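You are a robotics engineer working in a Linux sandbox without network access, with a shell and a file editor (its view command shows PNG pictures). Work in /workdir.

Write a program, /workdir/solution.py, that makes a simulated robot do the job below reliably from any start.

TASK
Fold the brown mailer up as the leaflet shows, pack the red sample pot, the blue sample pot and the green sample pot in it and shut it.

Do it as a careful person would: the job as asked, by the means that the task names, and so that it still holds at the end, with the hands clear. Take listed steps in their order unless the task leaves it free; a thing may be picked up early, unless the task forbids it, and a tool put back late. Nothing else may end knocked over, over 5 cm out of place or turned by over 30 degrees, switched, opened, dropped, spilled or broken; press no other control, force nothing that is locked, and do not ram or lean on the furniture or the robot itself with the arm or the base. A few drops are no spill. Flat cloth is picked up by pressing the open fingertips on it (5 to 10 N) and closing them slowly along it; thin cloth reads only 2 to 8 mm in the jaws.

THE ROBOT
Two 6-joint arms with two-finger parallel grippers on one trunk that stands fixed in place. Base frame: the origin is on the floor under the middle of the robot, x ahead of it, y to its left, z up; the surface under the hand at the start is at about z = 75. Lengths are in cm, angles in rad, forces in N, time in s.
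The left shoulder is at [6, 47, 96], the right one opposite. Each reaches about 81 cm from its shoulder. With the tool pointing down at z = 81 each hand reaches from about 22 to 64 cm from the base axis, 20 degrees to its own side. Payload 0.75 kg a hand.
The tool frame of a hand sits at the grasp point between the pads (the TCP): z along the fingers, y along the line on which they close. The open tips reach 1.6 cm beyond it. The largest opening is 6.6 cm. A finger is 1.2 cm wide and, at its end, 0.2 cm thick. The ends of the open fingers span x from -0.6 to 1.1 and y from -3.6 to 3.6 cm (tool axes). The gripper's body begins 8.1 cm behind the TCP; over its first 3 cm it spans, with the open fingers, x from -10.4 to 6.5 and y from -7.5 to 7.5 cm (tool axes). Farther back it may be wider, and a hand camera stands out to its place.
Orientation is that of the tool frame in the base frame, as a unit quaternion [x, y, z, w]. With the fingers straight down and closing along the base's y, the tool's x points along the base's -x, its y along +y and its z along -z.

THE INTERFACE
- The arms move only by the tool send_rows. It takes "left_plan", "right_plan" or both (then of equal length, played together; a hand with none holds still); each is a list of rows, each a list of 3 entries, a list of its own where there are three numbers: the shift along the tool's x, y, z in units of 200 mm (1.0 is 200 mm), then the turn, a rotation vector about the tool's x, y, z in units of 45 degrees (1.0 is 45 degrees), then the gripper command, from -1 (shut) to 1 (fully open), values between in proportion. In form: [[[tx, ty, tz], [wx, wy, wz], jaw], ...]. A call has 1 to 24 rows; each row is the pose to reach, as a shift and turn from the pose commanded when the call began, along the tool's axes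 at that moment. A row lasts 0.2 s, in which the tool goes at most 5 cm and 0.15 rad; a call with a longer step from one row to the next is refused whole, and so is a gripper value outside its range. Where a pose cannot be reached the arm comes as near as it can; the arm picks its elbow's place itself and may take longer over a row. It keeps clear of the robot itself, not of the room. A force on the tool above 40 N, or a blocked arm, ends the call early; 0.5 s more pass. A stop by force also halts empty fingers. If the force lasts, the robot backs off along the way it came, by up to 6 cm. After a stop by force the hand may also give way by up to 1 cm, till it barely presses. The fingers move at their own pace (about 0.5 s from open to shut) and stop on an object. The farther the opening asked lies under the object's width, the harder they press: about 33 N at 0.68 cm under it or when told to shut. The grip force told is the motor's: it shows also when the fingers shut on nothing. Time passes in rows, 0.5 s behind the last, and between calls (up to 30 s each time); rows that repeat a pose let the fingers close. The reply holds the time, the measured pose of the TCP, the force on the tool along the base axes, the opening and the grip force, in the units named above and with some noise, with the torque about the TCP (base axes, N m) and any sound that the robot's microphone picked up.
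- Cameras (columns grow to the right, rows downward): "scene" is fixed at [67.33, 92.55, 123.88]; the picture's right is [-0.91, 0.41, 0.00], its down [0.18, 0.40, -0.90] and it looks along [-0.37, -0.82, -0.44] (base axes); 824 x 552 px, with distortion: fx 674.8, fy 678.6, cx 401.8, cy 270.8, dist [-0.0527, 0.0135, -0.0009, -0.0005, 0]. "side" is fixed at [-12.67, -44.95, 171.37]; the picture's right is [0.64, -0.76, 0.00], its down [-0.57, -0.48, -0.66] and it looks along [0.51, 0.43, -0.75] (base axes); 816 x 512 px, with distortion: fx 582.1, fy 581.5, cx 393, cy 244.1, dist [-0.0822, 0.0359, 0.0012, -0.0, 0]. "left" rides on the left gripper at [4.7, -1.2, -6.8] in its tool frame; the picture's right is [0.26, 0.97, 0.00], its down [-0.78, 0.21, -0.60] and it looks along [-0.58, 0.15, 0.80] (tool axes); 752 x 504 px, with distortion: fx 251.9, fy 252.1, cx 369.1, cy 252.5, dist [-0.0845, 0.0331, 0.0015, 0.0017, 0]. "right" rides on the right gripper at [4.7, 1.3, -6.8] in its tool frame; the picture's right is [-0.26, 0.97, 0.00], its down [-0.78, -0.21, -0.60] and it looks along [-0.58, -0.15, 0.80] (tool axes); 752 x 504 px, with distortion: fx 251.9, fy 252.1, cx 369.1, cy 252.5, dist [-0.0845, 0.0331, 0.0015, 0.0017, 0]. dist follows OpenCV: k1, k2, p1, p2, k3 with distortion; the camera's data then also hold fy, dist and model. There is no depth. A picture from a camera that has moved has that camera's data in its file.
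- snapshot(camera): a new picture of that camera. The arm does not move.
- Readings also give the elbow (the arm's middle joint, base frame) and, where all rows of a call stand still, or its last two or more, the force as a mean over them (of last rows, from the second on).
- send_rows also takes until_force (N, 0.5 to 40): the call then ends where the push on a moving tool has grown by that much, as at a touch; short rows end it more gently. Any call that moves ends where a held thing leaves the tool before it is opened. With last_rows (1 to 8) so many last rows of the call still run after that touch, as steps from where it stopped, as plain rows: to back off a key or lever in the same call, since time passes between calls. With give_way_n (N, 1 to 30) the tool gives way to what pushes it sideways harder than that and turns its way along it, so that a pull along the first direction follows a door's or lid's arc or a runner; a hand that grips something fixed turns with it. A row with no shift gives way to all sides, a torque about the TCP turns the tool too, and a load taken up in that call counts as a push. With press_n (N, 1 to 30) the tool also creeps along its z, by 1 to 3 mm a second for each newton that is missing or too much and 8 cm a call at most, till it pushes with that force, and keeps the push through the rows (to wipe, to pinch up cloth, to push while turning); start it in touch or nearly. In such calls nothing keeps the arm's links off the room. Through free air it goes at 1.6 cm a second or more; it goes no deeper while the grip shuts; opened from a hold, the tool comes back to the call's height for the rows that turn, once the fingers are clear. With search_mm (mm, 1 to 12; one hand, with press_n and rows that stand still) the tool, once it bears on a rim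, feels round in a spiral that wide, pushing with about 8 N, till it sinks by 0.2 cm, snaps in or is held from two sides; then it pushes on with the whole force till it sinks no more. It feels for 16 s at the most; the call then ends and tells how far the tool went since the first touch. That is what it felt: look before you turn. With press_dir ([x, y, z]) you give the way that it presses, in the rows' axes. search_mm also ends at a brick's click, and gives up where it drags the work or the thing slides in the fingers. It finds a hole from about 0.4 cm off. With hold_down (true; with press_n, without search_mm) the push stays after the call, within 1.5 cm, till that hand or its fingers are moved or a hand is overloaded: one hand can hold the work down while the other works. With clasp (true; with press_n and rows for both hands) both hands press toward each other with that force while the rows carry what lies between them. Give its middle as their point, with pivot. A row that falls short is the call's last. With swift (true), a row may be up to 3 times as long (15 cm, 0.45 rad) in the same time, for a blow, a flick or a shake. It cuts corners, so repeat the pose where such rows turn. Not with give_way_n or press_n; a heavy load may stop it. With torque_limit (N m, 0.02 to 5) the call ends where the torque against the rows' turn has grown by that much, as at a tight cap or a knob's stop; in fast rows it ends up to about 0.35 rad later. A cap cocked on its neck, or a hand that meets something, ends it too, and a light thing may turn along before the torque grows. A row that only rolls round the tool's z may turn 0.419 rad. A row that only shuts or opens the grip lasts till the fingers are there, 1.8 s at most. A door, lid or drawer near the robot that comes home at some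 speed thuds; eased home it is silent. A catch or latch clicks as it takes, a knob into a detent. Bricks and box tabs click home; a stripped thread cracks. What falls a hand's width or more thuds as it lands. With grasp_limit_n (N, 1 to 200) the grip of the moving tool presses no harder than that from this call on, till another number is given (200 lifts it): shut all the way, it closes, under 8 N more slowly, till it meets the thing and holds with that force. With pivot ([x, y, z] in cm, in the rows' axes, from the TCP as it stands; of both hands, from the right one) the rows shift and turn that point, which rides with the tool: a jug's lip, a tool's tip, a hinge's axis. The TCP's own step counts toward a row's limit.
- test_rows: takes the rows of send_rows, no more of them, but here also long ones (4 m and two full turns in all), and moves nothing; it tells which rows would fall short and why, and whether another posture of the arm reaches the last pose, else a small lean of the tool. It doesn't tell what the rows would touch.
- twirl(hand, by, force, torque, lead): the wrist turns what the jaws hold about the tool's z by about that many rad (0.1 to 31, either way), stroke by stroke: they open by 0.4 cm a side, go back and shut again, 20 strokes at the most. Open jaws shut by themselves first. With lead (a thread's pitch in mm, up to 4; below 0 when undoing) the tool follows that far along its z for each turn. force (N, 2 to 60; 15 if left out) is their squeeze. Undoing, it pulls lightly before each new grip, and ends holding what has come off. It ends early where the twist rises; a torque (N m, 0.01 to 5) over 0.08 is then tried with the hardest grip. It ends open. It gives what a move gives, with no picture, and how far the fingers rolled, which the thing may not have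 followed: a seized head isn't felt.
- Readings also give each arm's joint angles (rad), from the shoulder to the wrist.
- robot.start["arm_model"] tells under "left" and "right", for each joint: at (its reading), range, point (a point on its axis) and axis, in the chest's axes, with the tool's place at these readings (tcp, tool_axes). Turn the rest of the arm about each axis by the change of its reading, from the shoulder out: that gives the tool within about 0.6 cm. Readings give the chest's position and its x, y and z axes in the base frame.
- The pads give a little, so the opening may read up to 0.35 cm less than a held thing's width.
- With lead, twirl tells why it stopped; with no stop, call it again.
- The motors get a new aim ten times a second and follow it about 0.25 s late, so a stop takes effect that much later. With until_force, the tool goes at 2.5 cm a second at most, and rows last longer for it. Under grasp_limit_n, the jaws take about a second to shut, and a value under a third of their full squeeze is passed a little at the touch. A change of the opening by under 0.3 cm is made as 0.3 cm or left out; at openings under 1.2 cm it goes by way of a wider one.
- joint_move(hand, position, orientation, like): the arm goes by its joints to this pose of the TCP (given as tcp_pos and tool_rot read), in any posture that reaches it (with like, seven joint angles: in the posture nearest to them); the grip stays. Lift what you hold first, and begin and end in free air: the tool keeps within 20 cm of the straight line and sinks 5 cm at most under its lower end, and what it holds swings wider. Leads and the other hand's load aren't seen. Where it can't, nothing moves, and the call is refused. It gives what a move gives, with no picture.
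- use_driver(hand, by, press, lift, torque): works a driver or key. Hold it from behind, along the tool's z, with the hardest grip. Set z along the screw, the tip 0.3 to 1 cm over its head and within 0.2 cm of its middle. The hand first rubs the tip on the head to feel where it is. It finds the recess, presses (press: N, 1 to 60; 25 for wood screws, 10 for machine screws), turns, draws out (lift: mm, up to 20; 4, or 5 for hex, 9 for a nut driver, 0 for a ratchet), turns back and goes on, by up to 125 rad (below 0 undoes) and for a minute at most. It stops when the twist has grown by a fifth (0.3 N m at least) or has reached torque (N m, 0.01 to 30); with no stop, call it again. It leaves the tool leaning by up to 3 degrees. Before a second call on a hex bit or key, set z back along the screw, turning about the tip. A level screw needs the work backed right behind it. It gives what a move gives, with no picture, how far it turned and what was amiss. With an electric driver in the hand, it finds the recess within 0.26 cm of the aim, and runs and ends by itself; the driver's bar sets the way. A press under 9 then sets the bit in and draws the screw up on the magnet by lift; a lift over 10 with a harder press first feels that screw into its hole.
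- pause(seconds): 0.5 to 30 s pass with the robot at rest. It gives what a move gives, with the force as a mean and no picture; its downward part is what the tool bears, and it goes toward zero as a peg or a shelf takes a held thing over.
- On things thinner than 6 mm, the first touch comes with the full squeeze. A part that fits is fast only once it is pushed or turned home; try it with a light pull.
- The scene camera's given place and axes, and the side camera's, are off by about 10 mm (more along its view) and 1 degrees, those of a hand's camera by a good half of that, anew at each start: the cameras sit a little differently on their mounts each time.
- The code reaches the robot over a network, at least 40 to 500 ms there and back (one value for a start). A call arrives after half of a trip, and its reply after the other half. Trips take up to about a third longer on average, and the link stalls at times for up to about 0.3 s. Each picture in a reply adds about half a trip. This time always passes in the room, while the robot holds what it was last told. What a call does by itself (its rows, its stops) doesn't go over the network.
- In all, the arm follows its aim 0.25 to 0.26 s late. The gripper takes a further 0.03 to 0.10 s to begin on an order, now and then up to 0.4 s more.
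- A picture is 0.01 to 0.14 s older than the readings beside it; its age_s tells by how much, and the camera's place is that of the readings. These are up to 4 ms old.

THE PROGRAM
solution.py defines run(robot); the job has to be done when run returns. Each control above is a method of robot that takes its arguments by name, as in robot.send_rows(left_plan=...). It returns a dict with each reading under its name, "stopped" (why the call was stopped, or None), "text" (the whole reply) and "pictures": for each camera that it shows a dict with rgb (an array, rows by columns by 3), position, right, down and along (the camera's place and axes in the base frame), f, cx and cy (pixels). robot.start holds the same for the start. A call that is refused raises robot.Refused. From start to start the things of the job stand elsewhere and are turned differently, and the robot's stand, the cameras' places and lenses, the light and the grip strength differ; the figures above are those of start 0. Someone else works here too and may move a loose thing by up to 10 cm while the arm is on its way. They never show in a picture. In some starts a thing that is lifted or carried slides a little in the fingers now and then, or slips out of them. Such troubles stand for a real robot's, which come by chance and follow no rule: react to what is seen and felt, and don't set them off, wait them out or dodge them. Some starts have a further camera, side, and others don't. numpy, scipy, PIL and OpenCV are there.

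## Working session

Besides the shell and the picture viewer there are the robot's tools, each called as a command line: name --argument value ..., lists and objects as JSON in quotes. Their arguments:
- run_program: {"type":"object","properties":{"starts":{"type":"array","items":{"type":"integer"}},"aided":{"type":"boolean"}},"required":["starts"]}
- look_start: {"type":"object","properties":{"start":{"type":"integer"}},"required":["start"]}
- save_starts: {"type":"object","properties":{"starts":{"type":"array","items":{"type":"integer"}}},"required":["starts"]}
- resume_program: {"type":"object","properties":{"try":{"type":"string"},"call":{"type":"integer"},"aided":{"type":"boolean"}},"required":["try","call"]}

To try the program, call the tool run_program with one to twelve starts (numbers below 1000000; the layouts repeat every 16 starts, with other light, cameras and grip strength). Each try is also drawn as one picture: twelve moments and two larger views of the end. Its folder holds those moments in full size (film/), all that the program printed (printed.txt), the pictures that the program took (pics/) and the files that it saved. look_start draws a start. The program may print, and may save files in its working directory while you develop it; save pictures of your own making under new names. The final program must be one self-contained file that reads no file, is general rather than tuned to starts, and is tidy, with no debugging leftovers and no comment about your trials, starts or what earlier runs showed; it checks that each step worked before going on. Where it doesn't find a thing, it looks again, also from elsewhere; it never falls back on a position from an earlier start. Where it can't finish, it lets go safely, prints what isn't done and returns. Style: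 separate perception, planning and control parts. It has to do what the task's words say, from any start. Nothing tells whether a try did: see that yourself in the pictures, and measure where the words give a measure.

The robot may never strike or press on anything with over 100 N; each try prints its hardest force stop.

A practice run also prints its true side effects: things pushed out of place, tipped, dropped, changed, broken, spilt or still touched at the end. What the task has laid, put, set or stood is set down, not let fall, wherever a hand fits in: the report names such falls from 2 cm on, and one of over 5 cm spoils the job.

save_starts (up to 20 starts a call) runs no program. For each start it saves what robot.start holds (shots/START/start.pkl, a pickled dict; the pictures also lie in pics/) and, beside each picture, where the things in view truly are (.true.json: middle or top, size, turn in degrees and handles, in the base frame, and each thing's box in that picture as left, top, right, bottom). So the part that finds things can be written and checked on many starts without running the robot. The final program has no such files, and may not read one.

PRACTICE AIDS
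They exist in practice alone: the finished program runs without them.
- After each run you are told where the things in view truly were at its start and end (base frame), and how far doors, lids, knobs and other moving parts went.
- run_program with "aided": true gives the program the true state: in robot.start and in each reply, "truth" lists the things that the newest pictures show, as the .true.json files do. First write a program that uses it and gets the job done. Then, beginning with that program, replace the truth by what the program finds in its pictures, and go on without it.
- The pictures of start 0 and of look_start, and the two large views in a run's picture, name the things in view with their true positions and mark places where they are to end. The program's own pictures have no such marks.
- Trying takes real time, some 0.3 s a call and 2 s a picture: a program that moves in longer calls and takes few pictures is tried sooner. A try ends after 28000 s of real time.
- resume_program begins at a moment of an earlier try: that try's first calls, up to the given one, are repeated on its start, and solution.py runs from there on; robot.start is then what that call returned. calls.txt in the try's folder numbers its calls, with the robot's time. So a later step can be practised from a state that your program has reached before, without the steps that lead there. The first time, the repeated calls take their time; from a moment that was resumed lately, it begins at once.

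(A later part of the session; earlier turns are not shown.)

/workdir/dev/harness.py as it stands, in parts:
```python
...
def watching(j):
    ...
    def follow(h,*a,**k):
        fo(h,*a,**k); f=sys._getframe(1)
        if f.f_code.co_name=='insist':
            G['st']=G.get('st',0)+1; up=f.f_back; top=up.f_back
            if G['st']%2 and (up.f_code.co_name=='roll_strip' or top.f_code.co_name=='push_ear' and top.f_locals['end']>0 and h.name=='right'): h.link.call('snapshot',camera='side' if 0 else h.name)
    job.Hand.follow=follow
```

```bash
cd /workdir; sed -n 303,356p src/f_job.py; sed -n 1,330p src/d_plan.py
```

```text
    def raise_wall(self, end):
        """Folds the front or back wall up by its left ear, while the right hand pins the blank down."""
        wall, ear = END_NAMES[end], ear_name(end, 1)
        paths = [[ear_grasp(end, 0, 50, out=4.5, width=3), ear_grasp(end, 0, 50), *wall_swing(end, 0), *wall_return(end)],
                 [ear_lift(end, angle) for angle in (0, 45, 95)]]
        towing = [lid_hold(1)] if self.mailer.angles["back"] > 60 else []
        if self.mailer.angles[wall] < 70:
            goal, hold = self.room.choose_place((39, 19, 0) if end > 0 else (43, 19, -10), self.mailer.angles,
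                                                Work(self.right, strip_holds(), self.left, paths, towing))
            self.slide(goal)
            self.pin(hold)
            self.look(self.left)
            for _ in range(3):
                if self.mailer.angles[ear] + self.mailer.angles[wall] < 35:
                    self.lift_ear(end)
            if self.mailer.angles[ear] + self.mailer.angles[wall] < 35:
                raise Trouble(f"the {ear} does not come up")
            self.swing_wall(end)
            self.right.let_up()
            self.park(self.right)
            self.look(self.left)
        if self.mailer.angles[wall] < 70:
            raise Trouble(f"the {wall} wall does not stay up")

    # ---- holding and carrying the mailer by its front wall

    def take_hold(self, hand, hold, goal):
        """Takes the front wall between the fingers, in a posture that serves at the goal too."""
        self.reach(hand, [*placed(self.mailer.place, hold), Way(goal @ hold[-1].pose, 0.0)])
        if not 0.1 < hand.grip() < 0.7:
            raise Trouble("the fingers missed the front wall")
        self.holder = hand

    def carrying(self, goal):
        """The holder's path with the mailer to a place, just clear of the table."""
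        grip = inverse(self.mailer.place) @ self.holder.way.pose
        grip[:3, :3] = fingers_along(grip[:3, 2] * [0, 1, 1], grip[:3, 1] * [1, 0, 0])
        return [Way(shifted(place, 0.7 * UP) @ grip, 0.0) for place in (self.mailer.place, *self.room.slide_route(goal), goal)]

    def carry(self, goal):
        hand = self.holder
        hand.follow(self.carrying(goal), step=1.2, turn=0.06)
        hand.settle(0.2)
        hand.shift(-0.8 * UP, step=0.3)
        hand.settle(0.35)
        self.room.mailer, self.held_at = self.mailer.placed(goal), goal
        if hand.width() < 0.1:
            self.holder = None
            raise Trouble("the mailer slipped out of the fingers")

    def move_to(self, spot, side):
        """Sets the mailer down at a spot, with the hand that holds it or else the one on this side."""
        if self.holder and self.room.margin(self.holder, self.carrying(spot), self.holder.q, None) < -0.2:
            hand = self.holder
# ======================================================================================
# Planning
# ======================================================================================

# One station of a hand's path: its tip frame, its opening and the force it should give there.
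Way = namedtuple("Way", "pose width push", defaults=(OPEN, np.zeros(3)))
# One hand keeps the mailer in one of the holds while the other follows the paths; the unheld ones need no hold.
Work = namedtuple("Work", "holder holds worker paths unheld", defaults=((),))
POT_GRIP, POT_OPENING, POT_LOOSE = 1.8, 5.6, 4.6


def placed(place, ways):
    """Ways given in the mailer's frame, in the base frame."""
    return [Way(place @ way.pose, way.width, place[:3, :3] @ way.push) for way in ways]


def eased(ways):
    return [Way(way.pose, way.width) for way in ways]


def between(a, b, share):
    return Way(blend(a.pose, b.pose, share), a.width + share * (b.width - a.width), a.push + share * (b.push - a.push))


def subdivide(first, ways, step, turn):
    """The path from first through the ways, in steps no longer than these (cm, rad)."""
    steps = []
    for a, b in zip([first, *ways], ways):
        distance, angle = apart(a.pose, b.pose)
        count = int(max(1, np.ceil(distance / step), np.ceil(angle / turn)))
        steps += [between(a, b, (i + 1) / count) for i in range(count)]
    return steps


def shortest_route(nodes, weights, passable):
    """The cheapest chain of passable links from the first node to the second, or None."""
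    nodes = np.array(nodes)
    costs = np.linalg.norm((nodes[:, None] - nodes[None]) * weights, axis=2)
    costs += 0.1 * costs[0, 1] + 1e-6
    checked = set()
    for _ in range(600):
        lengths, before = dijkstra(costs, indices=0, return_predecessors=True)
        if np.isinf(lengths[1]):
            break
        chain = [1]
        while chain[0]:
            chain.insert(0, before[chain[0]])
        for link in zip(chain, chain[1:]):
            if link not in checked and not passable(*nodes[list(link)]):
                costs[link] = costs[link[::-1]] = np.inf
                break
            checked.add(link)
        else:
            return list(nodes[chain[1:]])
    return None


def level_route(start, goal, gap):
    """Spots (x, y, heading) that lead from start to goal with room to spare, as gap tells it."""
    ends, weights = np.array([start, goal]), np.array([1, 1, 0.35])
    rooms = np.array([gap(end) for end in ends])

    def clear(spot):
        away = np.linalg.norm((ends - spot) * weights, axis=1)
        return gap(spot) > min(2.0, *(rooms + 0.2 * away - 0.4))

    def passable(a, b):
        return all(map(clear, np.linspace(a, b, int(np.linalg.norm((b - a) * weights)) + 2)))

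    if passable(*ends):
        return list(ends)
    chance = np.random.default_rng(0)
    for spread in (4, 8):
        nodes = start + (goal - start) * chance.uniform(size=(150, 1)) + chance.normal(size=(150, 3)) * [spread, spread, 12]
        route = shortest_route([*ends, *filter(clear, nodes)], weights, passable)
        if route:
            return [start, *route]
    raise Trouble("no free way over the table")


def halfway(start, goal):
    """A posture near the middle between two in which the wrist is not stretched out."""
    return max((start + (goal - start) * share for share in (0.5, 0.4, 0.6, 0.3, 0.7)),
               key=lambda q: min(abs(q[4]), BENT_WRIST))


def straight_legs(arm, start, goal):
    """A move of the joints, cut into legs on which the tool swings little from its straight line."""
    path = np.array([apply(arm.forward(q), -TIP[:3, 3]) for q in np.linspace(start, goal, 9)])
    swing = np.linalg.norm(path - np.linspace(path[0], path[-1], 9), axis=1).max()
    if swing < 12 and path[:, 2].min() > min(path[0, 2], path[-1, 2]) - 3 and np.abs(goal - start).max() < 2.2:
        return [goal]
    middle = halfway(start, goal)
    return straight_legs(arm, start, middle) + straight_legs(arm, middle, goal)


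def platform_gap(balls):
    x, _, z, r = balls.T
    return (np.hypot(np.maximum(x - PLATFORM_FRONT, 0), np.maximum(z - PLATFORM_TOP, 0)) - r).min()


class Room:
    """What is known to stand on the table, and how the arms keep clear of it."""
    FAR, NEAR, ENOUGH = 67.0, 67.0, 1.5
    cooler = None

    def __init__(self, hands):
        self.hands = hands
        self.mailer, self.board, self.pots = None, None, {}

    def other(self, hand):
        return next(h for h in self.hands.values() if h is not hand)

    def cooler_gaps(self, points):
        if self.cooler is None:
            return np.full(len(points), np.inf)
        x, y, z = apply(inverse(self.cooler), points).T
        return np.linalg.norm(np.maximum([2 - x, np.abs(y) - 8, z - 22], 0), axis=0) - 5

    def fixed_gap(self, balls, fingers=True):
        """How far the spheres are from the table, the robot's platform, the pots and the things beyond them."""
        x, y, z, r = balls.T
        solid = np.ones(len(r), bool) if fingers else r > 1
        gaps = [(z - r - TABLE)[solid], platform_gap(balls) - 0.5, self.cooler_gaps(balls[:, :3]) - r]
        for pot in self.pots.values():
            beside = np.maximum(np.hypot(x - pot[0], y - pot[1]) - POT_RADIUS, 0)
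            gaps.append(np.hypot(beside, np.maximum(z - pot[2], 0)) - r)
        edge = -25 if self.board is None else self.board[:, 1].mean() - 22
        gaps.append(np.linalg.norm(np.maximum([39 - x, y - edge, z - TABLE - 28], 0), axis=0) - r)
        return min(gap.min() for gap in gaps)

    @staticmethod
    def ball_gap(balls, others):
        return (cdist(balls[:, :3], others[:, :3]) - balls[:, 3:] - others[:, 3]).min()

    def free_gap(self, hand, width, alone=False):
        """A function that tells how far the arm is from everything in a posture; alone, the other arm doesn't count."""
        others, card = self.other(hand).balls(), cKDTree(self.mailer.points())

        def gap(q):
            balls = hand.arm.balls(q, width)
            return min(self.fixed_gap(balls), np.inf if alone else self.ball_gap(balls, others) - 0.5,
                       (card.query(balls[:, :3])[0] - balls[:, 3]).min() - 0.4)
        return gap

    def route(self, hand, goal, width):
        """Postures that lead the arm to the goal through free air, with as much room to spare as can be had."""
        arm, gap = hand.arm, self.free_gap(hand, width)
        ends = [(arm.forward(q)[:3, 3], gap(q)) for q in (hand.q, goal)]
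        farthest = np.max([(self.FAR, self.NEAR), arm.extent(hand.q) + 1, arm.extent(goal) + 1], 0)

        def clear(q, care):
            tip = arm.forward(q)[:3, 3]
            needed = min(4 * care, *(room - 0.3 + 0.2 * care * np.linalg.norm(tip - end) for end, room in ends))
            return gap(q) > needed and np.all(arm.extent(q) < farthest + 5 * (1 - care))

        def passable(a, b, care):
            count = int(np.abs(b - a) @ [55, 50, 45, 14, 22, 12] / 3) + 2
            return all(clear(a + (b - a) * share, care) for share in (np.arange(1, count) * 0.618) % 1)

        if passable(hand.q, goal, 1.0):
            return [goal]
        nodes, chance = [], np.random.default_rng(0)
        for q in (hand.q, goal):
            T = arm.forward(q)
            for rise, back in ((6, 0), (12, 0), (22, 0), (0, 7), (6, 7), (14, 10)):
                nodes += arm.postures(shifted(T, rise * UP - back * T[:3, 2]))
            for lift, bend in ((0.2, 0.1), (0.5, 0.45), (0.8, 0.7), (1.1, 0.9), (0.8, 0.3), (1.3, 0.7)):
                nodes += [np.r_[q[:3] + [0, -lift, bend], wrist[3:]] for wrist in (hand.q, goal)]
        for spread, care in ((0.5, 1.0), (1.0, 0.85), (1.0, 0.65), (1.5, 0.4)):
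            shares = chance.uniform(size=(60, 1))
            nodes += list(hand.q + (goal - hand.q) * shares + [0, -0.25, -0.15, 0, 0, 0]
                          + spread * chance.normal(size=(60, 6)) * [0.3, 0.35, 0.35, 0.5, 0.5, 0.5])
            free = [q for q in nodes if hand.within_limits(q) > 0.05 and abs(q[4]) > BENT_WRIST and clear(q, care)]
            route = shortest_route([hand.q, goal, *free], np.array([2, 2, 2, 1, 1, 0.7]), partial(passable, care=care))
            if route:
                return route
        raise Trouble(f"no free way for the {hand.name} arm")

    def margin(self, hand, ways, q, others, slack=0.0):
        """The least margin (cm) to obstacles and joint limits on a path begun in posture q."""
        least, last, ahead = np.inf, ways[0], [ways[0], *subdivide(ways[0], ways[1:], 5.0, 0.3)]
        while ahead:
            following = hand.posture(ahead[0].pose, q)
            if following is None:
                return -np.inf
            if np.abs(following - q).max() > 0.6:
                if np.max(np.divide(apart(last.pose, ahead[0].pose), (1.5, 0.09))) < 1:
                    return -np.inf
                ahead.insert(0, between(last, ahead[0], 0.5))
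                continue
            q, last = following, ahead.pop(0)
            balls = hand.arm.balls(q, last.width)
            least = min(least, 15 * hand.within_limits(q), 7 * abs(q[4]) - 0.5, 5 * (q[2] - BENT_ELBOW),
                        self.fixed_gap(balls, fingers=False), platform_gap(balls) - slack,
                        self.FAR - np.max(balls[:, 0] + balls[:, 3]),
                        np.inf if others is None else self.ball_gap(balls, others))
        return least

    def best_posture(self, hand, ways, others=None, slack=0.0):
        """The posture in which to begin a path, and the path's margin."""
        options = [(q, self.margin(hand, ways, q, others, slack)) for q in hand.arm.postures(ways[0].pose)]

        def merit(option):
            q, margin = option
            return min(margin, self.ENOUGH) - 0.02 * np.abs(q - hand.q).sum() - 0.3 * max(abs(q[3]), abs(q[5]), 2.1)
        return max(options, key=merit, default=(None, -np.inf))

    def footprint_gap(self, angles):
        """A function that tells how far the mailer, so folded, is from the other things at any place."""
        local = Mailer(np.eye(4), angles).points()[::2]
        things = [at_height(polygon_grid(self.board, 0.8), TABLE + BOARD)]
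        things += [pot + [*np.multiply(cos_sin(a), POT_RADIUS), -z] for pot in self.pots.values()
                   if not self.in_mailer(pot) for a in range(0, 360, 30) for z in (0, 1.5)]
        tree = cKDTree(np.vstack(things))

        def gap(place):
            x, y, z = (points := apply(place, local)).T
            high = z > TABLE + 2
            return min(tree.query(points, distance_upper_bound=6)[0].min() - 0.4, self.FAR + 4 - x.max(),
                       np.min(x[high] - PLATFORM_FRONT, initial=np.inf), x.min() - 12, self.cooler_gaps(points).min())
        return gap

    def work_margin(self, place, work, hold, needed):
        """The least margin of a piece of work with the mailer at about this place; ends early below needed."""
        taking = [*placed(set_down(place), hold), Way(place @ hold[-1].pose, hold[-1].width)]
        q, least = self.best_posture(work.holder, taking, slack=self.ENOUGH)
        if least < needed:
            return least
        holding = work.holder.arm.balls(work.holder.posture(place @ hold[-1].pose, q), hold[-1].width)
        for path, others in [*((path, holding) for path in work.paths), *((path, None) for path in work.unheld)]:
            least = min(least, self.best_posture(work.worker, placed(place, path), others, self.ENOUGH)[1])
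            if least < needed:
                break
        return least

    def resting_place(self, near):
        """The nearest place at which the mailer can stand flat on the table, clear of the other things."""
        gap = self.footprint_gap(self.mailer.angles | lying_flat(self.mailer.angles))
        shifts = sorted(((dx, dy, 0) for dx in range(-6, 7) for dy in range(-4, 13)), key=np.linalg.norm)
        return next((place for shift in shifts if gap(place := on_table(*spot_of(near) + shift)) > 0.8), set_down(near))

    def choose_place(self, liked, shape, work, tilt=np.eye(4)):
        """The place and the hold that leave the work enough margin, near the liked (x, y, heading).

        Places where the wrist reaches far out, where unseen things may stand, are shunned."""
        gap = self.footprint_gap(shape)
        wrists = np.array([apply(tilt @ way.pose, -UP * Arm.HAND) for path in work.paths for way in path])

        def cost(spot):
            reach = np.hypot(*apply(on_table(*spot), wrists)[:, :2].T).max()
            return 0.04 * np.linalg.norm((spot - liked) * [1, 1, 0.3]) + 0.1 * np.clip(reach + 5 - self.NEAR, 0, 7)

        spots = [np.add(liked, (dx, dy, turn)) for dx in range(-8, 9, 2) for dy in np.arange(-6, 17, 1.5)
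                 for turn in range(-28, 29, 7)]
        here = spot_of(self.mailer.place)
        ranked = sorted([(cost(here) - 0.3, here), *((cost(spot), spot) for spot in spots)], key=lambda pair: pair[0])
        best = (-np.inf, None, None)
        for spot_cost, spot in ranked:
            needed, place = max(best[0] + spot_cost, 0.3), on_table(*spot) @ tilt
            if needed >= self.ENOUGH:
                break
            free = min(self.ENOUGH, gap(place))
            for hold in work.holds if free > max(needed, 0.8) else []:
                margin = min(free, self.work_margin(place, work, hold, needed))
                if margin > needed:
                    best, needed = (margin - spot_cost, place, hold), margin
        if best[1] is None:
            raise Trouble("no room to work on the mailer")
        return best[1:]

    def slide_route(self, goal):
        """Places through which the mailer slides to the goal without meeting the other things.

        It goes tipped as it is at that end of the way at which it is tipped more."""
        gap, tipped = self.footprint_gap(self.mailer.angles), min(self.mailer.place, goal, key=lambda T: T[2, 2])
        tilt = inverse(set_down(tipped)) @ tipped
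        spots = level_route(spot_of(self.mailer.place), spot_of(goal), lambda spot: gap(on_table(*spot) @ tilt))
        return [on_table(*spot) @ tilt for spot in spots]

    def drag_leg(self, goal):
        """The first places of a slide, as far as the blank may go unwatched: it strays by a share of its way."""
        gap, (start, *places) = self.footprint_gap(self.mailer.angles), self.slide_route(goal)
        steps = [way.pose for way in subdivide(Way(start), [Way(places[0])], 1.0, 0.04)]
        count = next((i for i, place in enumerate(steps) if i > max(3, 3 * gap(place))), len(steps))
        return [start, steps[count - 1]]

    def drag_path(self, hand, places):
        """The tip poses that drag the blank through these places, from the spot on it that leaves most room."""
        middle, options = blend(places[0], places[-1], 0.5), []
        for spots, best in ((TURNING_SPOTS, self.ENOUGH), (SLIDING_SPOTS, 0.2)):
            for press in drag_presses(hand.arm, middle, spots):
                path = [place @ press for place in places]
                margin = self.best_posture(hand, [Way(T) for T in (shifted(path[0], 4 * UP), *path)])[1]
                options.append((min(margin, card_gap([Way(press)], self.mailer.angles), best), path))
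        return max(options, key=lambda option: option[0])[1]

    def pot_route(self, hand, goal):
        """Tip poses that take a held pot upright, at its present height, to above the goal."""
        start, free = hand.way.pose, self.free_gap(hand, 2 * POT_RADIUS)

        def tip(spot):
            return pose(rot_z(np.radians(spot[2])) @ start[:3, :3], [*spot[:2], start[2, 3]])

        def gap(spot):
            q = hand.posture(tip(spot), hand.q)
            return -np.inf if q is None or abs(q[4]) < 0.15 else free(q)
        turn = np.degrees(difference(goal, start)[5])
        return [tip(spot) for spot in level_route(np.r_[start[:2, 3], 0], np.r_[goal[:2, 3], turn], gap)]

    def in_mailer(self, point):
        u, v, _ = apply(inverse(self.mailer.place), point)
        return abs(u) < HALF_DEPTH and abs(v) < HALF_WIDTH

    def packed(self, colour):
        return colour in self.pots and self.in_mailer(self.pots[colour])

    def pot_top(self, point):
        """The middle of the lid of a pot that stands at this point: in the mailer, on the board or on the table."""
        floor = CARD if self.in_mailer([*point[:2], TABLE]) else BOARD if self.depth_in_board(point) > 0 else 0
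        return np.array([*point[:2], TABLE + floor + POT_HEIGHT])

    def without(self, *colours):
        """The room as it is once these pots are out of the way."""
        room = copy(self)
        room.pots = {name: pot for name, pot in self.pots.items() if name not in colours}
        return room

    def depth_in_board(self, point):
        return -np.inf if self.board is None else cv2.pointPolygonTest(
```

```bash
cd /workdir; sed -n 330,661p src/d_plan.py
```

```text
        return -np.inf if self.board is None else cv2.pointPolygonTest(
            np.float32(self.board), tuple(map(float, point[:2])), True)

    def transfer(self, hand, pot, releases, needed):
        """The path from a grasp of the pot to one of the releases that leaves most margin, if more than needed."""
        gap, best = self.free_gap(hand, POT_OPENING, alone=True), (needed, None)
        for release in releases:
            for turn in (0, -20, 20, -40, 40, -60, -80):
                grasp = pose(rot_z(np.radians(turn)) @ release[:3, :3], pot - POT_GRIP * UP)
                ways = [Way(shifted(grasp, rise * UP), POT_OPENING) for rise in (6, 0, 8)] + setting_down(release)
                q, margin = self.best_posture(hand, ways)
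                if margin > best[0]:
                    margin = min(margin, gap(q), gap(hand.posture(grasp, q)) + 0.3, self.ENOUGH) - 0.002 * abs(turn)
                    best = max(best, (margin, ways), key=lambda option: option[0])
            if best[0] > self.ENOUGH - 0.3:
                break
        return best[1]

    def choose_transfer(self, colour):
        """The hand that moves a pot next, and its path: the left into the mailer, else the right to within its reach."""
        room, (left, right) = self.without(colour), self.hands.values()
        pot, release = self.pots[colour], self.mailer.place @ pot_release(colour)
        for needed in (0.6, 0.1):
            if ways := room.transfer(left, pot, [release], needed - 0.25):
                return left, ways
            for spot in self.handover_spots():
                azimuth = np.degrees(np.arctan2(*(spot - right.arm.shoulder)[1::-1]))
                releases = [pose(leaning(azimuth - turn, lean), spot - POT_GRIP * UP)
                            for lean in (5, 18, 30, 42) for turn in (0, 30)]
                if room.transfer(left, spot, [release], needed) and (ways := room.transfer(right, pot, releases, needed)):
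                    return right, ways
        raise Trouble(f"no hand gets the {colour} pot to the mailer")

    def handover_spots(self):
        """Free spots for a pot within the reach of both hands, the handiest first."""
        card = cKDTree(self.mailer.points()[:, :2])
        spots = [(x, y) for x in np.arange(26, 49, 2.0) for y in np.arange(-14, 14, 2.0)]
        spots = [spot for spot in spots if abs(self.depth_in_board(spot)) > 3 and card.query(spot)[0] > 5.5
                 and all(np.linalg.norm(pot[:2] - spot) > 7 for pot in self.pots.values())]
        return [self.pot_top(spot) for spot in sorted(spots, key=lambda spot: np.linalg.norm(np.subtract(spot, (33, 1))))]

    def blinds(self, hand, balls):
        """The spheres that may stand before a hand's camera."""
        pots = [[*(pot - UP * POT_HEIGHT / 2), 2.8] for pot in self.pots.values()]
        return np.vstack([balls[:FINGER_BALLS], self.other(hand).balls(), *pots])

    def viewpoints(self, hand, points, azimuths, leans, distances, count):
        """Free postures from which the hand's camera sees the most of these points, each with the share that it sees."""
        gap, chance, found = self.free_gap(hand, OPEN), np.random.default_rng(0), []
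        for _ in range(100 * count):
            sight = leaning(chance.uniform(*sorted(azimuths)), chance.uniform(*leans), chance.uniform(-180, 180))
            R = sight @ rot_y(np.radians(14))
            T = pose(R, points.mean(0) - sight[:, 2] * chance.uniform(*distances) - R @ hand.mount[:3, 3])
            for q in hand.arm.postures(T):
                if (hand.within_limits(q) > 0.08 and abs(q[4]) > BENT_WRIST and hand.arm.extent(q)[1] < self.NEAR
                        and gap(q) > 3.5):
                    x, y, z = apply(inverse(T @ hand.mount), points).T
                    hidden = out_of_sight((T @ hand.mount)[:3, 3], points, self.blinds(hand, hand.arm.balls(q, OPEN)))
                    found.append((np.mean((np.abs(x) < 1.35 * z) & (np.abs(y) < 0.95 * z) & ~hidden), q))
            if len(found) >= 3 * count:
                break
        return sorted(found, key=lambda pair: -pair[0])[:count]


def telling_postures(hand, options, target, count):
    """The postures whose pictures of the target tell most about the joints' offsets."""
    def information(q):
        _, points, axes = hand.arm.chain(q)
        J = np.c_[np.cross(axes, target - points), axes].T
        J = np.c_[J, np.eye(6)[:, [0, 1, 5]]] / sigmas_of(0.1, 0.4)[:, None]
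        return J.T @ J
    known, chosen = np.diag(np.r_[np.full(6, 400.0), 1e-2, 1e-2, 1.0]), [hand.q]
    for _ in range(count):
        options = [q for q in options if np.abs(q - chosen[-1]).max() > 0.4] or options
        chosen.append(max(options, key=lambda q: np.linalg.slogdet(known + information(q))[1]
                          - 0.05 * np.abs(q - chosen[-1]).sum()))
        known = known + information(chosen[-1])
    return chosen[1:]


# ---- paths, in the mailer's frame

TIPPED = 13
# Fingertips turn the blank best on a side strip, whose narrow panels rub the table close to them.
TURNING_SPOTS = [(u, v, lean) for u, lean in ((0, 0), (-1.8, 0), (1.8, 0), (1.8, -14)) for v in (-15.9, 15.9)]
SLIDING_SPOTS = [(9, 0, 0), (18, 0, 0), (0, 0, 0)]


def card_gap(ways, angles):
    """How far the gripper, but for its fingertips, keeps from the mailer's raised panels."""
    card = Mailer(np.eye(4), angles).points()
    tree = cKDTree(np.vstack([card[card[:, 2] > 1], -100 * UP]))
    balls = np.vstack([gripper_balls(way.pose, way.width) for way in ways])
    return (tree.query(balls[:, :3])[0] - balls[:, 3])[balls[:, 3] > 0.6].min() - CARD / 2


def drag_presses(arm, place, spots):
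    """Two fingertips on these spots (u, v, lean), across the arm, so that its softest joint lets both bear alike."""
    shoulder = apply(inverse(place), arm.shoulder)
    return [pose(leaning(np.degrees(np.arctan2(v - shoulder[1], u - shoulder[0])), lean), [u, v, CARD]) for u, v, lean in spots]


def dragging(path):
    """The steps of fingertips that slide the blank along a path of tip poses (base frame).

    The blank only turns while it slides, so a turn on the spot is made with strokes to and fro."""
    poses = []
    for a, b in zip(path, path[1:]):
        distance, angle = apart(a, b)
        strokes = int(np.ceil(max(0, 35 * angle - distance - 1) / 5))
        count = int(max(distance / 0.7, 10 * strokes, angle / 0.04)) + 1
        for share in np.arange(1, count + 1) / count:
            T = blend(a, b, share)
            poses.append(shifted(T, T[:3, 0] * 1.25 * (1 - np.cos(2 * np.pi * strokes * share))))
    return [Way(T) for T in poses]


def strip_holds():
    """Ways for the right hand to pin the flat right strip down under its open fingertips."""
    return [[Way(pose(leaning(90, lean), [0, -v, z])) for z in (5, CARD)] for v, lean in ((19.5, 24), (20.5, 32))]


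def edge_lift(edge, inward, length, angle):
    """The outer finger's pad against a flat flap's edge, once friction has lifted the flap by this angle."""
    R = leaning(np.degrees(np.arctan2(inward[1], inward[0])), 10, -90)
    c, s = cos_sin(angle)
    outward, onward = UP * s - inward * c, UP * c + inward * s
    pad = edge + inward * length + outward * (length - np.interp(angle, [60, 90], [0, 0.5]))
    push = onward * np.interp(angle, [0, 35], [0, 1.5]) - outward * np.interp(angle, [10, 60], [2.5, 1.0])
    return Way(pose(R, pad + R[:, 1] * np.sign(R[2, 1]) * OPEN / 2), OPEN, push)


def ear_lift(end, angle):
    return edge_lift(np.array([8.3 * end, HALF_WIDTH + EAR, 0]), np.array([0, -1.0, 0]), EAR, angle)


def ear_grasp(end, wall, ear, out=0.0, width=0.0):
    """The fingers round the left ear of a wall, with the wall and the ear at these angles."""
    (c, s), (ce, se), (cs, ss) = cos_sin(wall), cos_sin(ear), cos_sin(30)
    up_wall, off_wall = np.array([end * c, 0, s]), np.array([-end * s, 0, c])
    along_ear = ce * np.array([0, 1.0, 0]) + se * off_wall
    z, x = -cs * along_ear - ss * up_wall, ss * along_ear - cs * up_wall
    tip = np.array([HALF_DEPTH * end, HALF_WIDTH, CARD / 2]) + 2.3 * up_wall + (1.9 + out) * along_ear
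    return Way(pose(np.c_[x, np.cross(z, x), z], tip), width)


def wall_swing(end, beyond):
    """Swings a wall by its ear from beyond this angle far over the base, so that it springs back to upright."""
    stations = ((15, 54), (30, 50), (45, 43), (60, 32), (75, 18), (90, 0), (105, -15), (120, -25), (135, -32),
                (150, -36), (165, -38), (175, -39))
    return [ear_grasp(end, wall, ear) for wall, ear in stations if wall > beyond + 5]


def wall_return(end):
    """Brings the wall back upright and leaves its ear a little raised."""
    return [*wall_swing(end, 80)[-2::-1], ear_grasp(end, 90, 30), ear_grasp(end, 90, 15),
            ear_grasp(end, 90, 15, out=7, width=4)]


def tipping(side, angles):
    """The motion that raises one side of the mailer, and the creases that the table bends on the other.

    Ears that still stick out keep the outer wall under them flat."""
    if angles[part_name(-side, "outer")] > 45:
        return turn_about(np.array([0, -side * STRIP_HINGE, 0]), [side, 0, 0], TIPPED), {}
    return turn_about(np.array([0, -side * (STRIP_HINGE + WALL), 0]), [side, 0, 0], TIPPED), strip_shape(-side, 0, TIPPED)


def approach(way, distance):
    """A way and the one before it, from which the fingers come straight on."""
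    return [way._replace(pose=shifted(way.pose, -distance * way.pose[:3, 2]), push=np.zeros(3)), way]


def wall_hold(side, v, lean, roll):
    """The hand on this side takes the front wall between its fingers."""
    return approach(Way(pose(leaning(-90 * side, lean, roll), [-HALF_DEPTH, v, 3.5]), 3.5), 5.5)


def balanced_holds(side):
    """Holds near the line about which the tipped mailer balances."""
    return [wall_hold(side, 0.8, 40, 180), wall_hold(side, 0.8, 35, 0)]


def aside_holds(side):
    """Holds that leave the other side of the mailer free."""
    return [wall_hold(side, v * side, lean, 180) for v, lean in ((3, 35), (3, 42), (4, 24), (5.3, 10))]


def flap_fold(hinge, outward, inward, R, crease):
    """One fingertip pushes a flap over, while the other keeps behind the panel that it hangs on."""
    ways = []
    for angle in range(-40, 141, 15):
        (c, s), radius = cos_sin(angle), np.interp(angle, [95, 140], [3.5, 3.0])
        offset = radius * s + np.interp(angle, [70, 110], [-0.35, 0.2])
        width = max(1.4, offset + np.interp(angle, [100, 135], [1.2, 0.4]))
        push = 0.6 * crease_moment(max(angle, 0), crease) / radius * (inward * max(c, 0) - outward * s)
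        ways.append(Way(pose(R, hinge + outward * radius * c + inward * (offset - width / 2)), width, push))
    return [*approach(ways[0], 5), *ways[1:]]


def ear_fold(end, side, wall, lean=64):
    """Folds an ear in, and at the end brings its wall upright from this angle."""
    foot = np.array([HALF_DEPTH * end, HALF_WIDTH * side, 0])
    ways = flap_fold(foot + 2.7 * UP, np.array([0, side, 0]), np.array([-end, 0, 0]), leaning(-90 * side, lean), crease=5.6)
    return [placed(turn_about(foot, [0, end, 0], np.interp(i, [9, 13], [90 - wall, 0])), [way])[0] for i, way in enumerate(ways)]


def on_inner_wall(side, outer, inner, u, radius):
    """A point on the face of the inner wall that lay on the table, and the way in which it is pushed."""
    frame = Mailer(np.eye(4), strip_shape(side, outer, inner)).frames[part_name(side, "inner")]
    return apply(frame, [u, side * (STRIP_HINGE + WALL + STRIP_TOP + radius), -CARD / 2]), frame[:3, 2]


def strip_raise(side, lean=70):
    """Shut fingers go under a side strip and bend it up over the base."""
    ways = []
    for outer, inner in ((-6, -6), (8, 10), (20, 27), (35, 48), (50, 70), (65, 92), (78, 112), (90, 132), (92, 155)):
        point, onward = on_inner_wall(side, outer, inner, -1.5, 4.2)
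        tip = point - onward * np.interp(inner, [0, 60], [1.8, 0.3])
        ways.append(Way(pose(leaning(-90 * side, lean), tip), 0.0, onward * crease_moment(max(outer, 0), 12) / 10.5))
    return [ways[0]._replace(pose=shifted(ways[0].pose, [0, 4.5 * side, 0.5])), *ways]


def roll_push(side, outer, inner):
    """One fingertip pushes the inner wall over, while the other keeps outside the outer wall."""
    point, onward = on_inner_wall(side, outer, inner, 0.6, np.interp(inner, [100, 230], [3.5, 3.9]))
    point = point - onward * np.interp(inner, [80, 120, 180], [0.8, 0.2, 0])
    beyond = STRIP_HINGE + WALL * cos_sin(outer)[0] + np.interp(inner, [195, 215, 250], [1.0, 0.6, 0.2])
    width = max(beyond - point[1] * side, 1.4 if inner < 200 else 0)
    inward = np.interp(outer, [50, 90], [0, 1.5]) * np.interp(inner, [205, 230], [1, 0])
    down = np.interp(inner, [110, 190, 230, 255], [0, 3, 2.5, 0])
    return Way(pose(leaning(0, 20, 180), point + [0, side * width / 2, 0]), width, np.array([0, -side * inward, -down]))


def strip_roll(side, outer=53, inner=84, tilt=27):
    """Rolls a side strip, raised to these angles, over the ears, till its tabs are just short of the base.

    One that is half rolled already is first pushed upright by the outer finger, with the hand tilted."""
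    if inner - outer < 90:
        upright = max(inner + 105 - outer, 135)
        ways = [roll_push(side, *station) for station in np.linspace((outer, inner), (90, upright), 6)]
        away = -on_inner_wall(side, outer, inner, 0, 0)[1]
        shifts = (2 * away + 4 * UP, 1.5 * away)
    else:
        upright, R, ways = min(inner + 88 - outer, 215), rot_exp([-side * np.radians(tilt), 0, 0]) @ leaning(0, 20, 180), []
        for angle in np.linspace(outer - 2, 90, 5):
            c, s = cos_sin(angle)
            pad = np.array([0.6, side * (STRIP_HINGE + 5.4 * c + 0.2), 5.4 * s])
            ways.append(Way(pose(R, pad - R[:, 1] * np.sign(R[1, 1]) * side * OPEN / 2), OPEN, np.array([0, -side * 2.5 * s, 0])))
        ways += [between(ways[-1], roll_push(side, 90, upright), share) for share in (0.35, 0.7, 1)]
        shifts = (np.array([0, side, 0]) - 4 * R[:, 2], np.array([0, side, 0]))
    ways += [roll_push(side, 90, angle) for angle in range(150, 241, 15) if angle > upright + 4]
    return [Way(shifted(ways[0].pose, shift), ways[0].width) for shift in shifts] + ways


def strip_pinch(side):
    return [roll_push(side, 90, angle) for angle in (255, 270)]


def strip_presses(side):
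    """Ways for the shut fingertips to get just over the top of a rolled side wall."""
    spot = [0.5, side * (STRIP_HINGE - 0.5), WALL + CARD + 1]
    return [approach(Way(pose(leaning(azimuth, 20, roll), spot), 0.0), 3)
            for azimuth, roll in ((0, 90), (0, -90), (-90 * side, 0), (-90 * side, 180))]


def pot_release(colour):
    """The tip's pose where a pot is set down; the pots stand staggered, so that the fingers have room."""
    u, v, azimuth, lean = {"red": (2.4, -3.2, -15, 24), "blue": (2.4, 3.2, 15, 24), "green": (-1.3, 0, 0, 11)}[colour]
    return pose(leaning(azimuth, lean, 180), [u, v, CARD + POT_HEIGHT - POT_GRIP])


def setting_down(release):
    return [Way(shifted(release, rise * UP), POT_LOOSE) for rise in (8, 0)]


LID_FOOT = np.array([HALF_DEPTH, 0, WALL + CARD / 2])


def lid_hold(side, lean=75, height=6.0):
    """The hand on this side takes the upright lid between its fingers, past the flat wing."""
    return approach(Way(pose(leaning(-90 * side, lean), LID_FOOT + [0, side * (WING_HINGE - 1.5), height]), 4.0), 8.5)


def wall_righting(back):
    """The open right hand forks the flat wing and swings the back wall from this angle to just past upright."""
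    fork = approach(Way(pose(leaning(75, 75), LID_FOOT + [0, -10, 8.5]), 3.0), 5.5)
    stations = [placed(turn_about(np.array([HALF_DEPTH, 0, 0]), [0, 1, 0], 90 - angle), fork)
                for angle in (*np.linspace(back, 101, 4), 92)]
    return [stations[0][0], *(way for _, way in stations), stations[-1][0]]


def wing_fold(side, lean=72):
    return flap_fold(LID_FOOT + [0, side * WING_HINGE, 6.3], np.array([0, side, 0]), np.array([-1, 0, 0]),
                     leaning(-90 * side, lean), crease=10.3)


def tuck_roll(lean=84):
    """The left hand takes the tuck flap from the side, turns it about its crease and half way back, and leaves."""
    crease = LID_FOOT + LID * UP
    grasp = Way(pose(leaning(-90, lean, 180), crease + [0, 5.8, 2.9]), 4.0)
    turns = [Way(turn_about(crease, [0, -1, 0], angle) @ grasp.pose, 0.0) for angle in (*range(0, 136, 15), 115, 95, 75)]
    return [*approach(grasp, 5), *turns, approach(turns[-1]._replace(width=3.5), 4)[0]]


def corner_pinch(angles, spare=0.0):
    """The fingers over the corner between the lid and the tuck flap; on an upright lid they come from the left."""
    frames, crease = Mailer(np.eye(4), angles).frames, PANELS["tuck"].hinge
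    on_lid, on_tuck = (apply(frames[name], crease + [way, 0, -CARD / 2]) for name, way in (("lid", -3.2), ("tuck", 3.2)))
    middle = (on_lid + on_tuck) / 2
    R = fingers_along(middle - apply(frames["lid"], crease), on_lid - on_tuck)
    R = R @ rot_y(np.radians(np.interp(angles["lid"], [0, 65], [-42, 0])))
    along, across = frames["lid"][:3, 0], frames["lid"][:3, 2]
    push = across * crease_moment(max(angles["lid"], 0), 16.5) / 10 - along * np.interp(angles["lid"], [30, 65], [4, 0])
    return Way(pose(R, middle), min(np.linalg.norm(on_lid - on_tuck) + spare, OPEN), push)


def lid_push(lid, lean, width, force):
    """One fingertip on the lid, the other out in front of it."""
    frame = Mailer(np.eye(4), {"back": 90, "lid": lid}).frames["lid"]
    R, (c, s) = leaning(0, lean, 90), cos_sin(lean)
    pad = apply(frame, PANELS["tuck"].hinge + [-3.2, 0, -CARD / 2])
    return Way(pose(R, pad - np.array([c, 0, s]) * width / 2), width, frame[:3, 2] * force)


def shutting(angles):
    """Pinches the tuck flap in, leads it behind the front wall, lets it go and presses the lid home."""
    over = corner_pinch(angles, spare=1.2)._replace(push=np.zeros(3))
    ways = [*approach(over, 5), *(corner_pinch(angles | {"tuck": tuck}) for tuck in np.linspace(angles["tuck"], 120, 4))]
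    ways += [corner_pinch({"back": np.interp(lid, [0, 30], [angles["back"], 90]), "lid": lid, "tuck": 120})
             for lid in range(10, 71, 10)]
    return ways + [lid_push(*station) for station in ((72, 28, 4.2, 3), (73, 18, 6.2, 3), (80, 15, 6.4, 4), (90, 15, 6.4, 8))]
```

```bash
cd /workdir; sed -i "s/h.link.call('snapshot',camera='side' if 0 else h.name)/h.link.robot.snapshot(camera=h.name)/" dev/harness.py; tail -3 dev/harness.py; ls runs/073_start53 | head -40; cat runs/073_start53/log.txt | cut -c1-200 | head -30; for s in 48 49 50 51 54 55 56 58 59 61 62; do echo $s $(grep -c "rub<drag" runs/073_start$s/trace.txt) $(grep -c "let_up<drag" runs/073_start$s/trace.txt) $(grep "==" runs/073_start$s/log.txt | sed -e 's/.*t=//' -e 's/ cpu.*//' | tr '\n' ' '); done
```

```text
            G['st']=G.get('st',0)+1; up=f.f_back; top=up.f_back
            if G['st']%2 and (up.f_code.co_name=='roll_strip' or top.f_code.co_name=='push_ear' and top.f_locals['end']>0 and h.name=='right'): h.link.robot.snapshot(camera=h.name)
    job.Hand.follow=follow
calls.txt
fail.pkl
film
film.png
fit001.pkl
fit030.pkl
fit059.pkl
log.txt
o001.jpg
o002.jpg
o003.jpg
o004.jpg
o005.jpg
o006.jpg
o007.jpg
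o008.jpg
o009.jpg
o010.jpg
o011.jpg
o012.jpg
o013.jpg
o014.jpg
o015.jpg
o016.jpg
o017.jpg
o018.jpg
o019.jpg
o020.jpg
o021.jpg
o022.jpg
o023.jpg
o024.jpg
o025.jpg
o026.jpg
o027.jpg
o028.jpg
o029.jpg
o030.jpg
o031.jpg
o032.jpg
== tmax done: call 1 t=1 cpu=0
== fixing done: call 2 t=3 cpu=0
== watching done: call 3 t=4 cpu=0
  [4] fit#1 m=1.00 e=279 [31.8 20.3 -2.2]  | TRUE [30.9, 19.9, 75.1] -2.0 tilt0 
  poor shot 0.00 0
  poor shot 0.00 0
  poor shot 0.00 0
  poor shot 0.00 0
  poor shot 0.00 0
  poor shot 0.00 0
  poor shot 0.00 0
  poor shot 0.00 0
  poor shot 0.00 0
  poor shot 0.00 0
  poor shot 0.00 0
  poor shot 0.00 0
  poor shot 0.00 0
  poor shot 0.00 0
  poor shot 0.00 0
  poor shot 0.00 0
  poor shot 0.00 0
  poor shot 0.00 0
  poor shot 0.00 0
  poor shot 0.00 0
  poor shot 0.00 0
  poor shot 0.00 0
  poor shot 0.00 0
  poor shot 0.00 0
  poor shot 0.00 0
  poor shot 0.00 0
48 8 9 1 3 4 81 96 297 469
49 16 24 1 3 4 92 100 426 624
50 2 3 1 3 4 93 100 262 453
51 4 6 1 2 4 83 90 273 447
54 32 48 1 2 4 76 82 494 650
55 23 27 1 2 3 68 74 412 570
56 14 21 1 3 4 90 103 395 578
58 2 0 1 2 4 80 87
59 19 27 1 2 4 79 85 387 565
61 12 15 1 3 4 95 106
62 4 6 1 2 3 76 86 255 424
```

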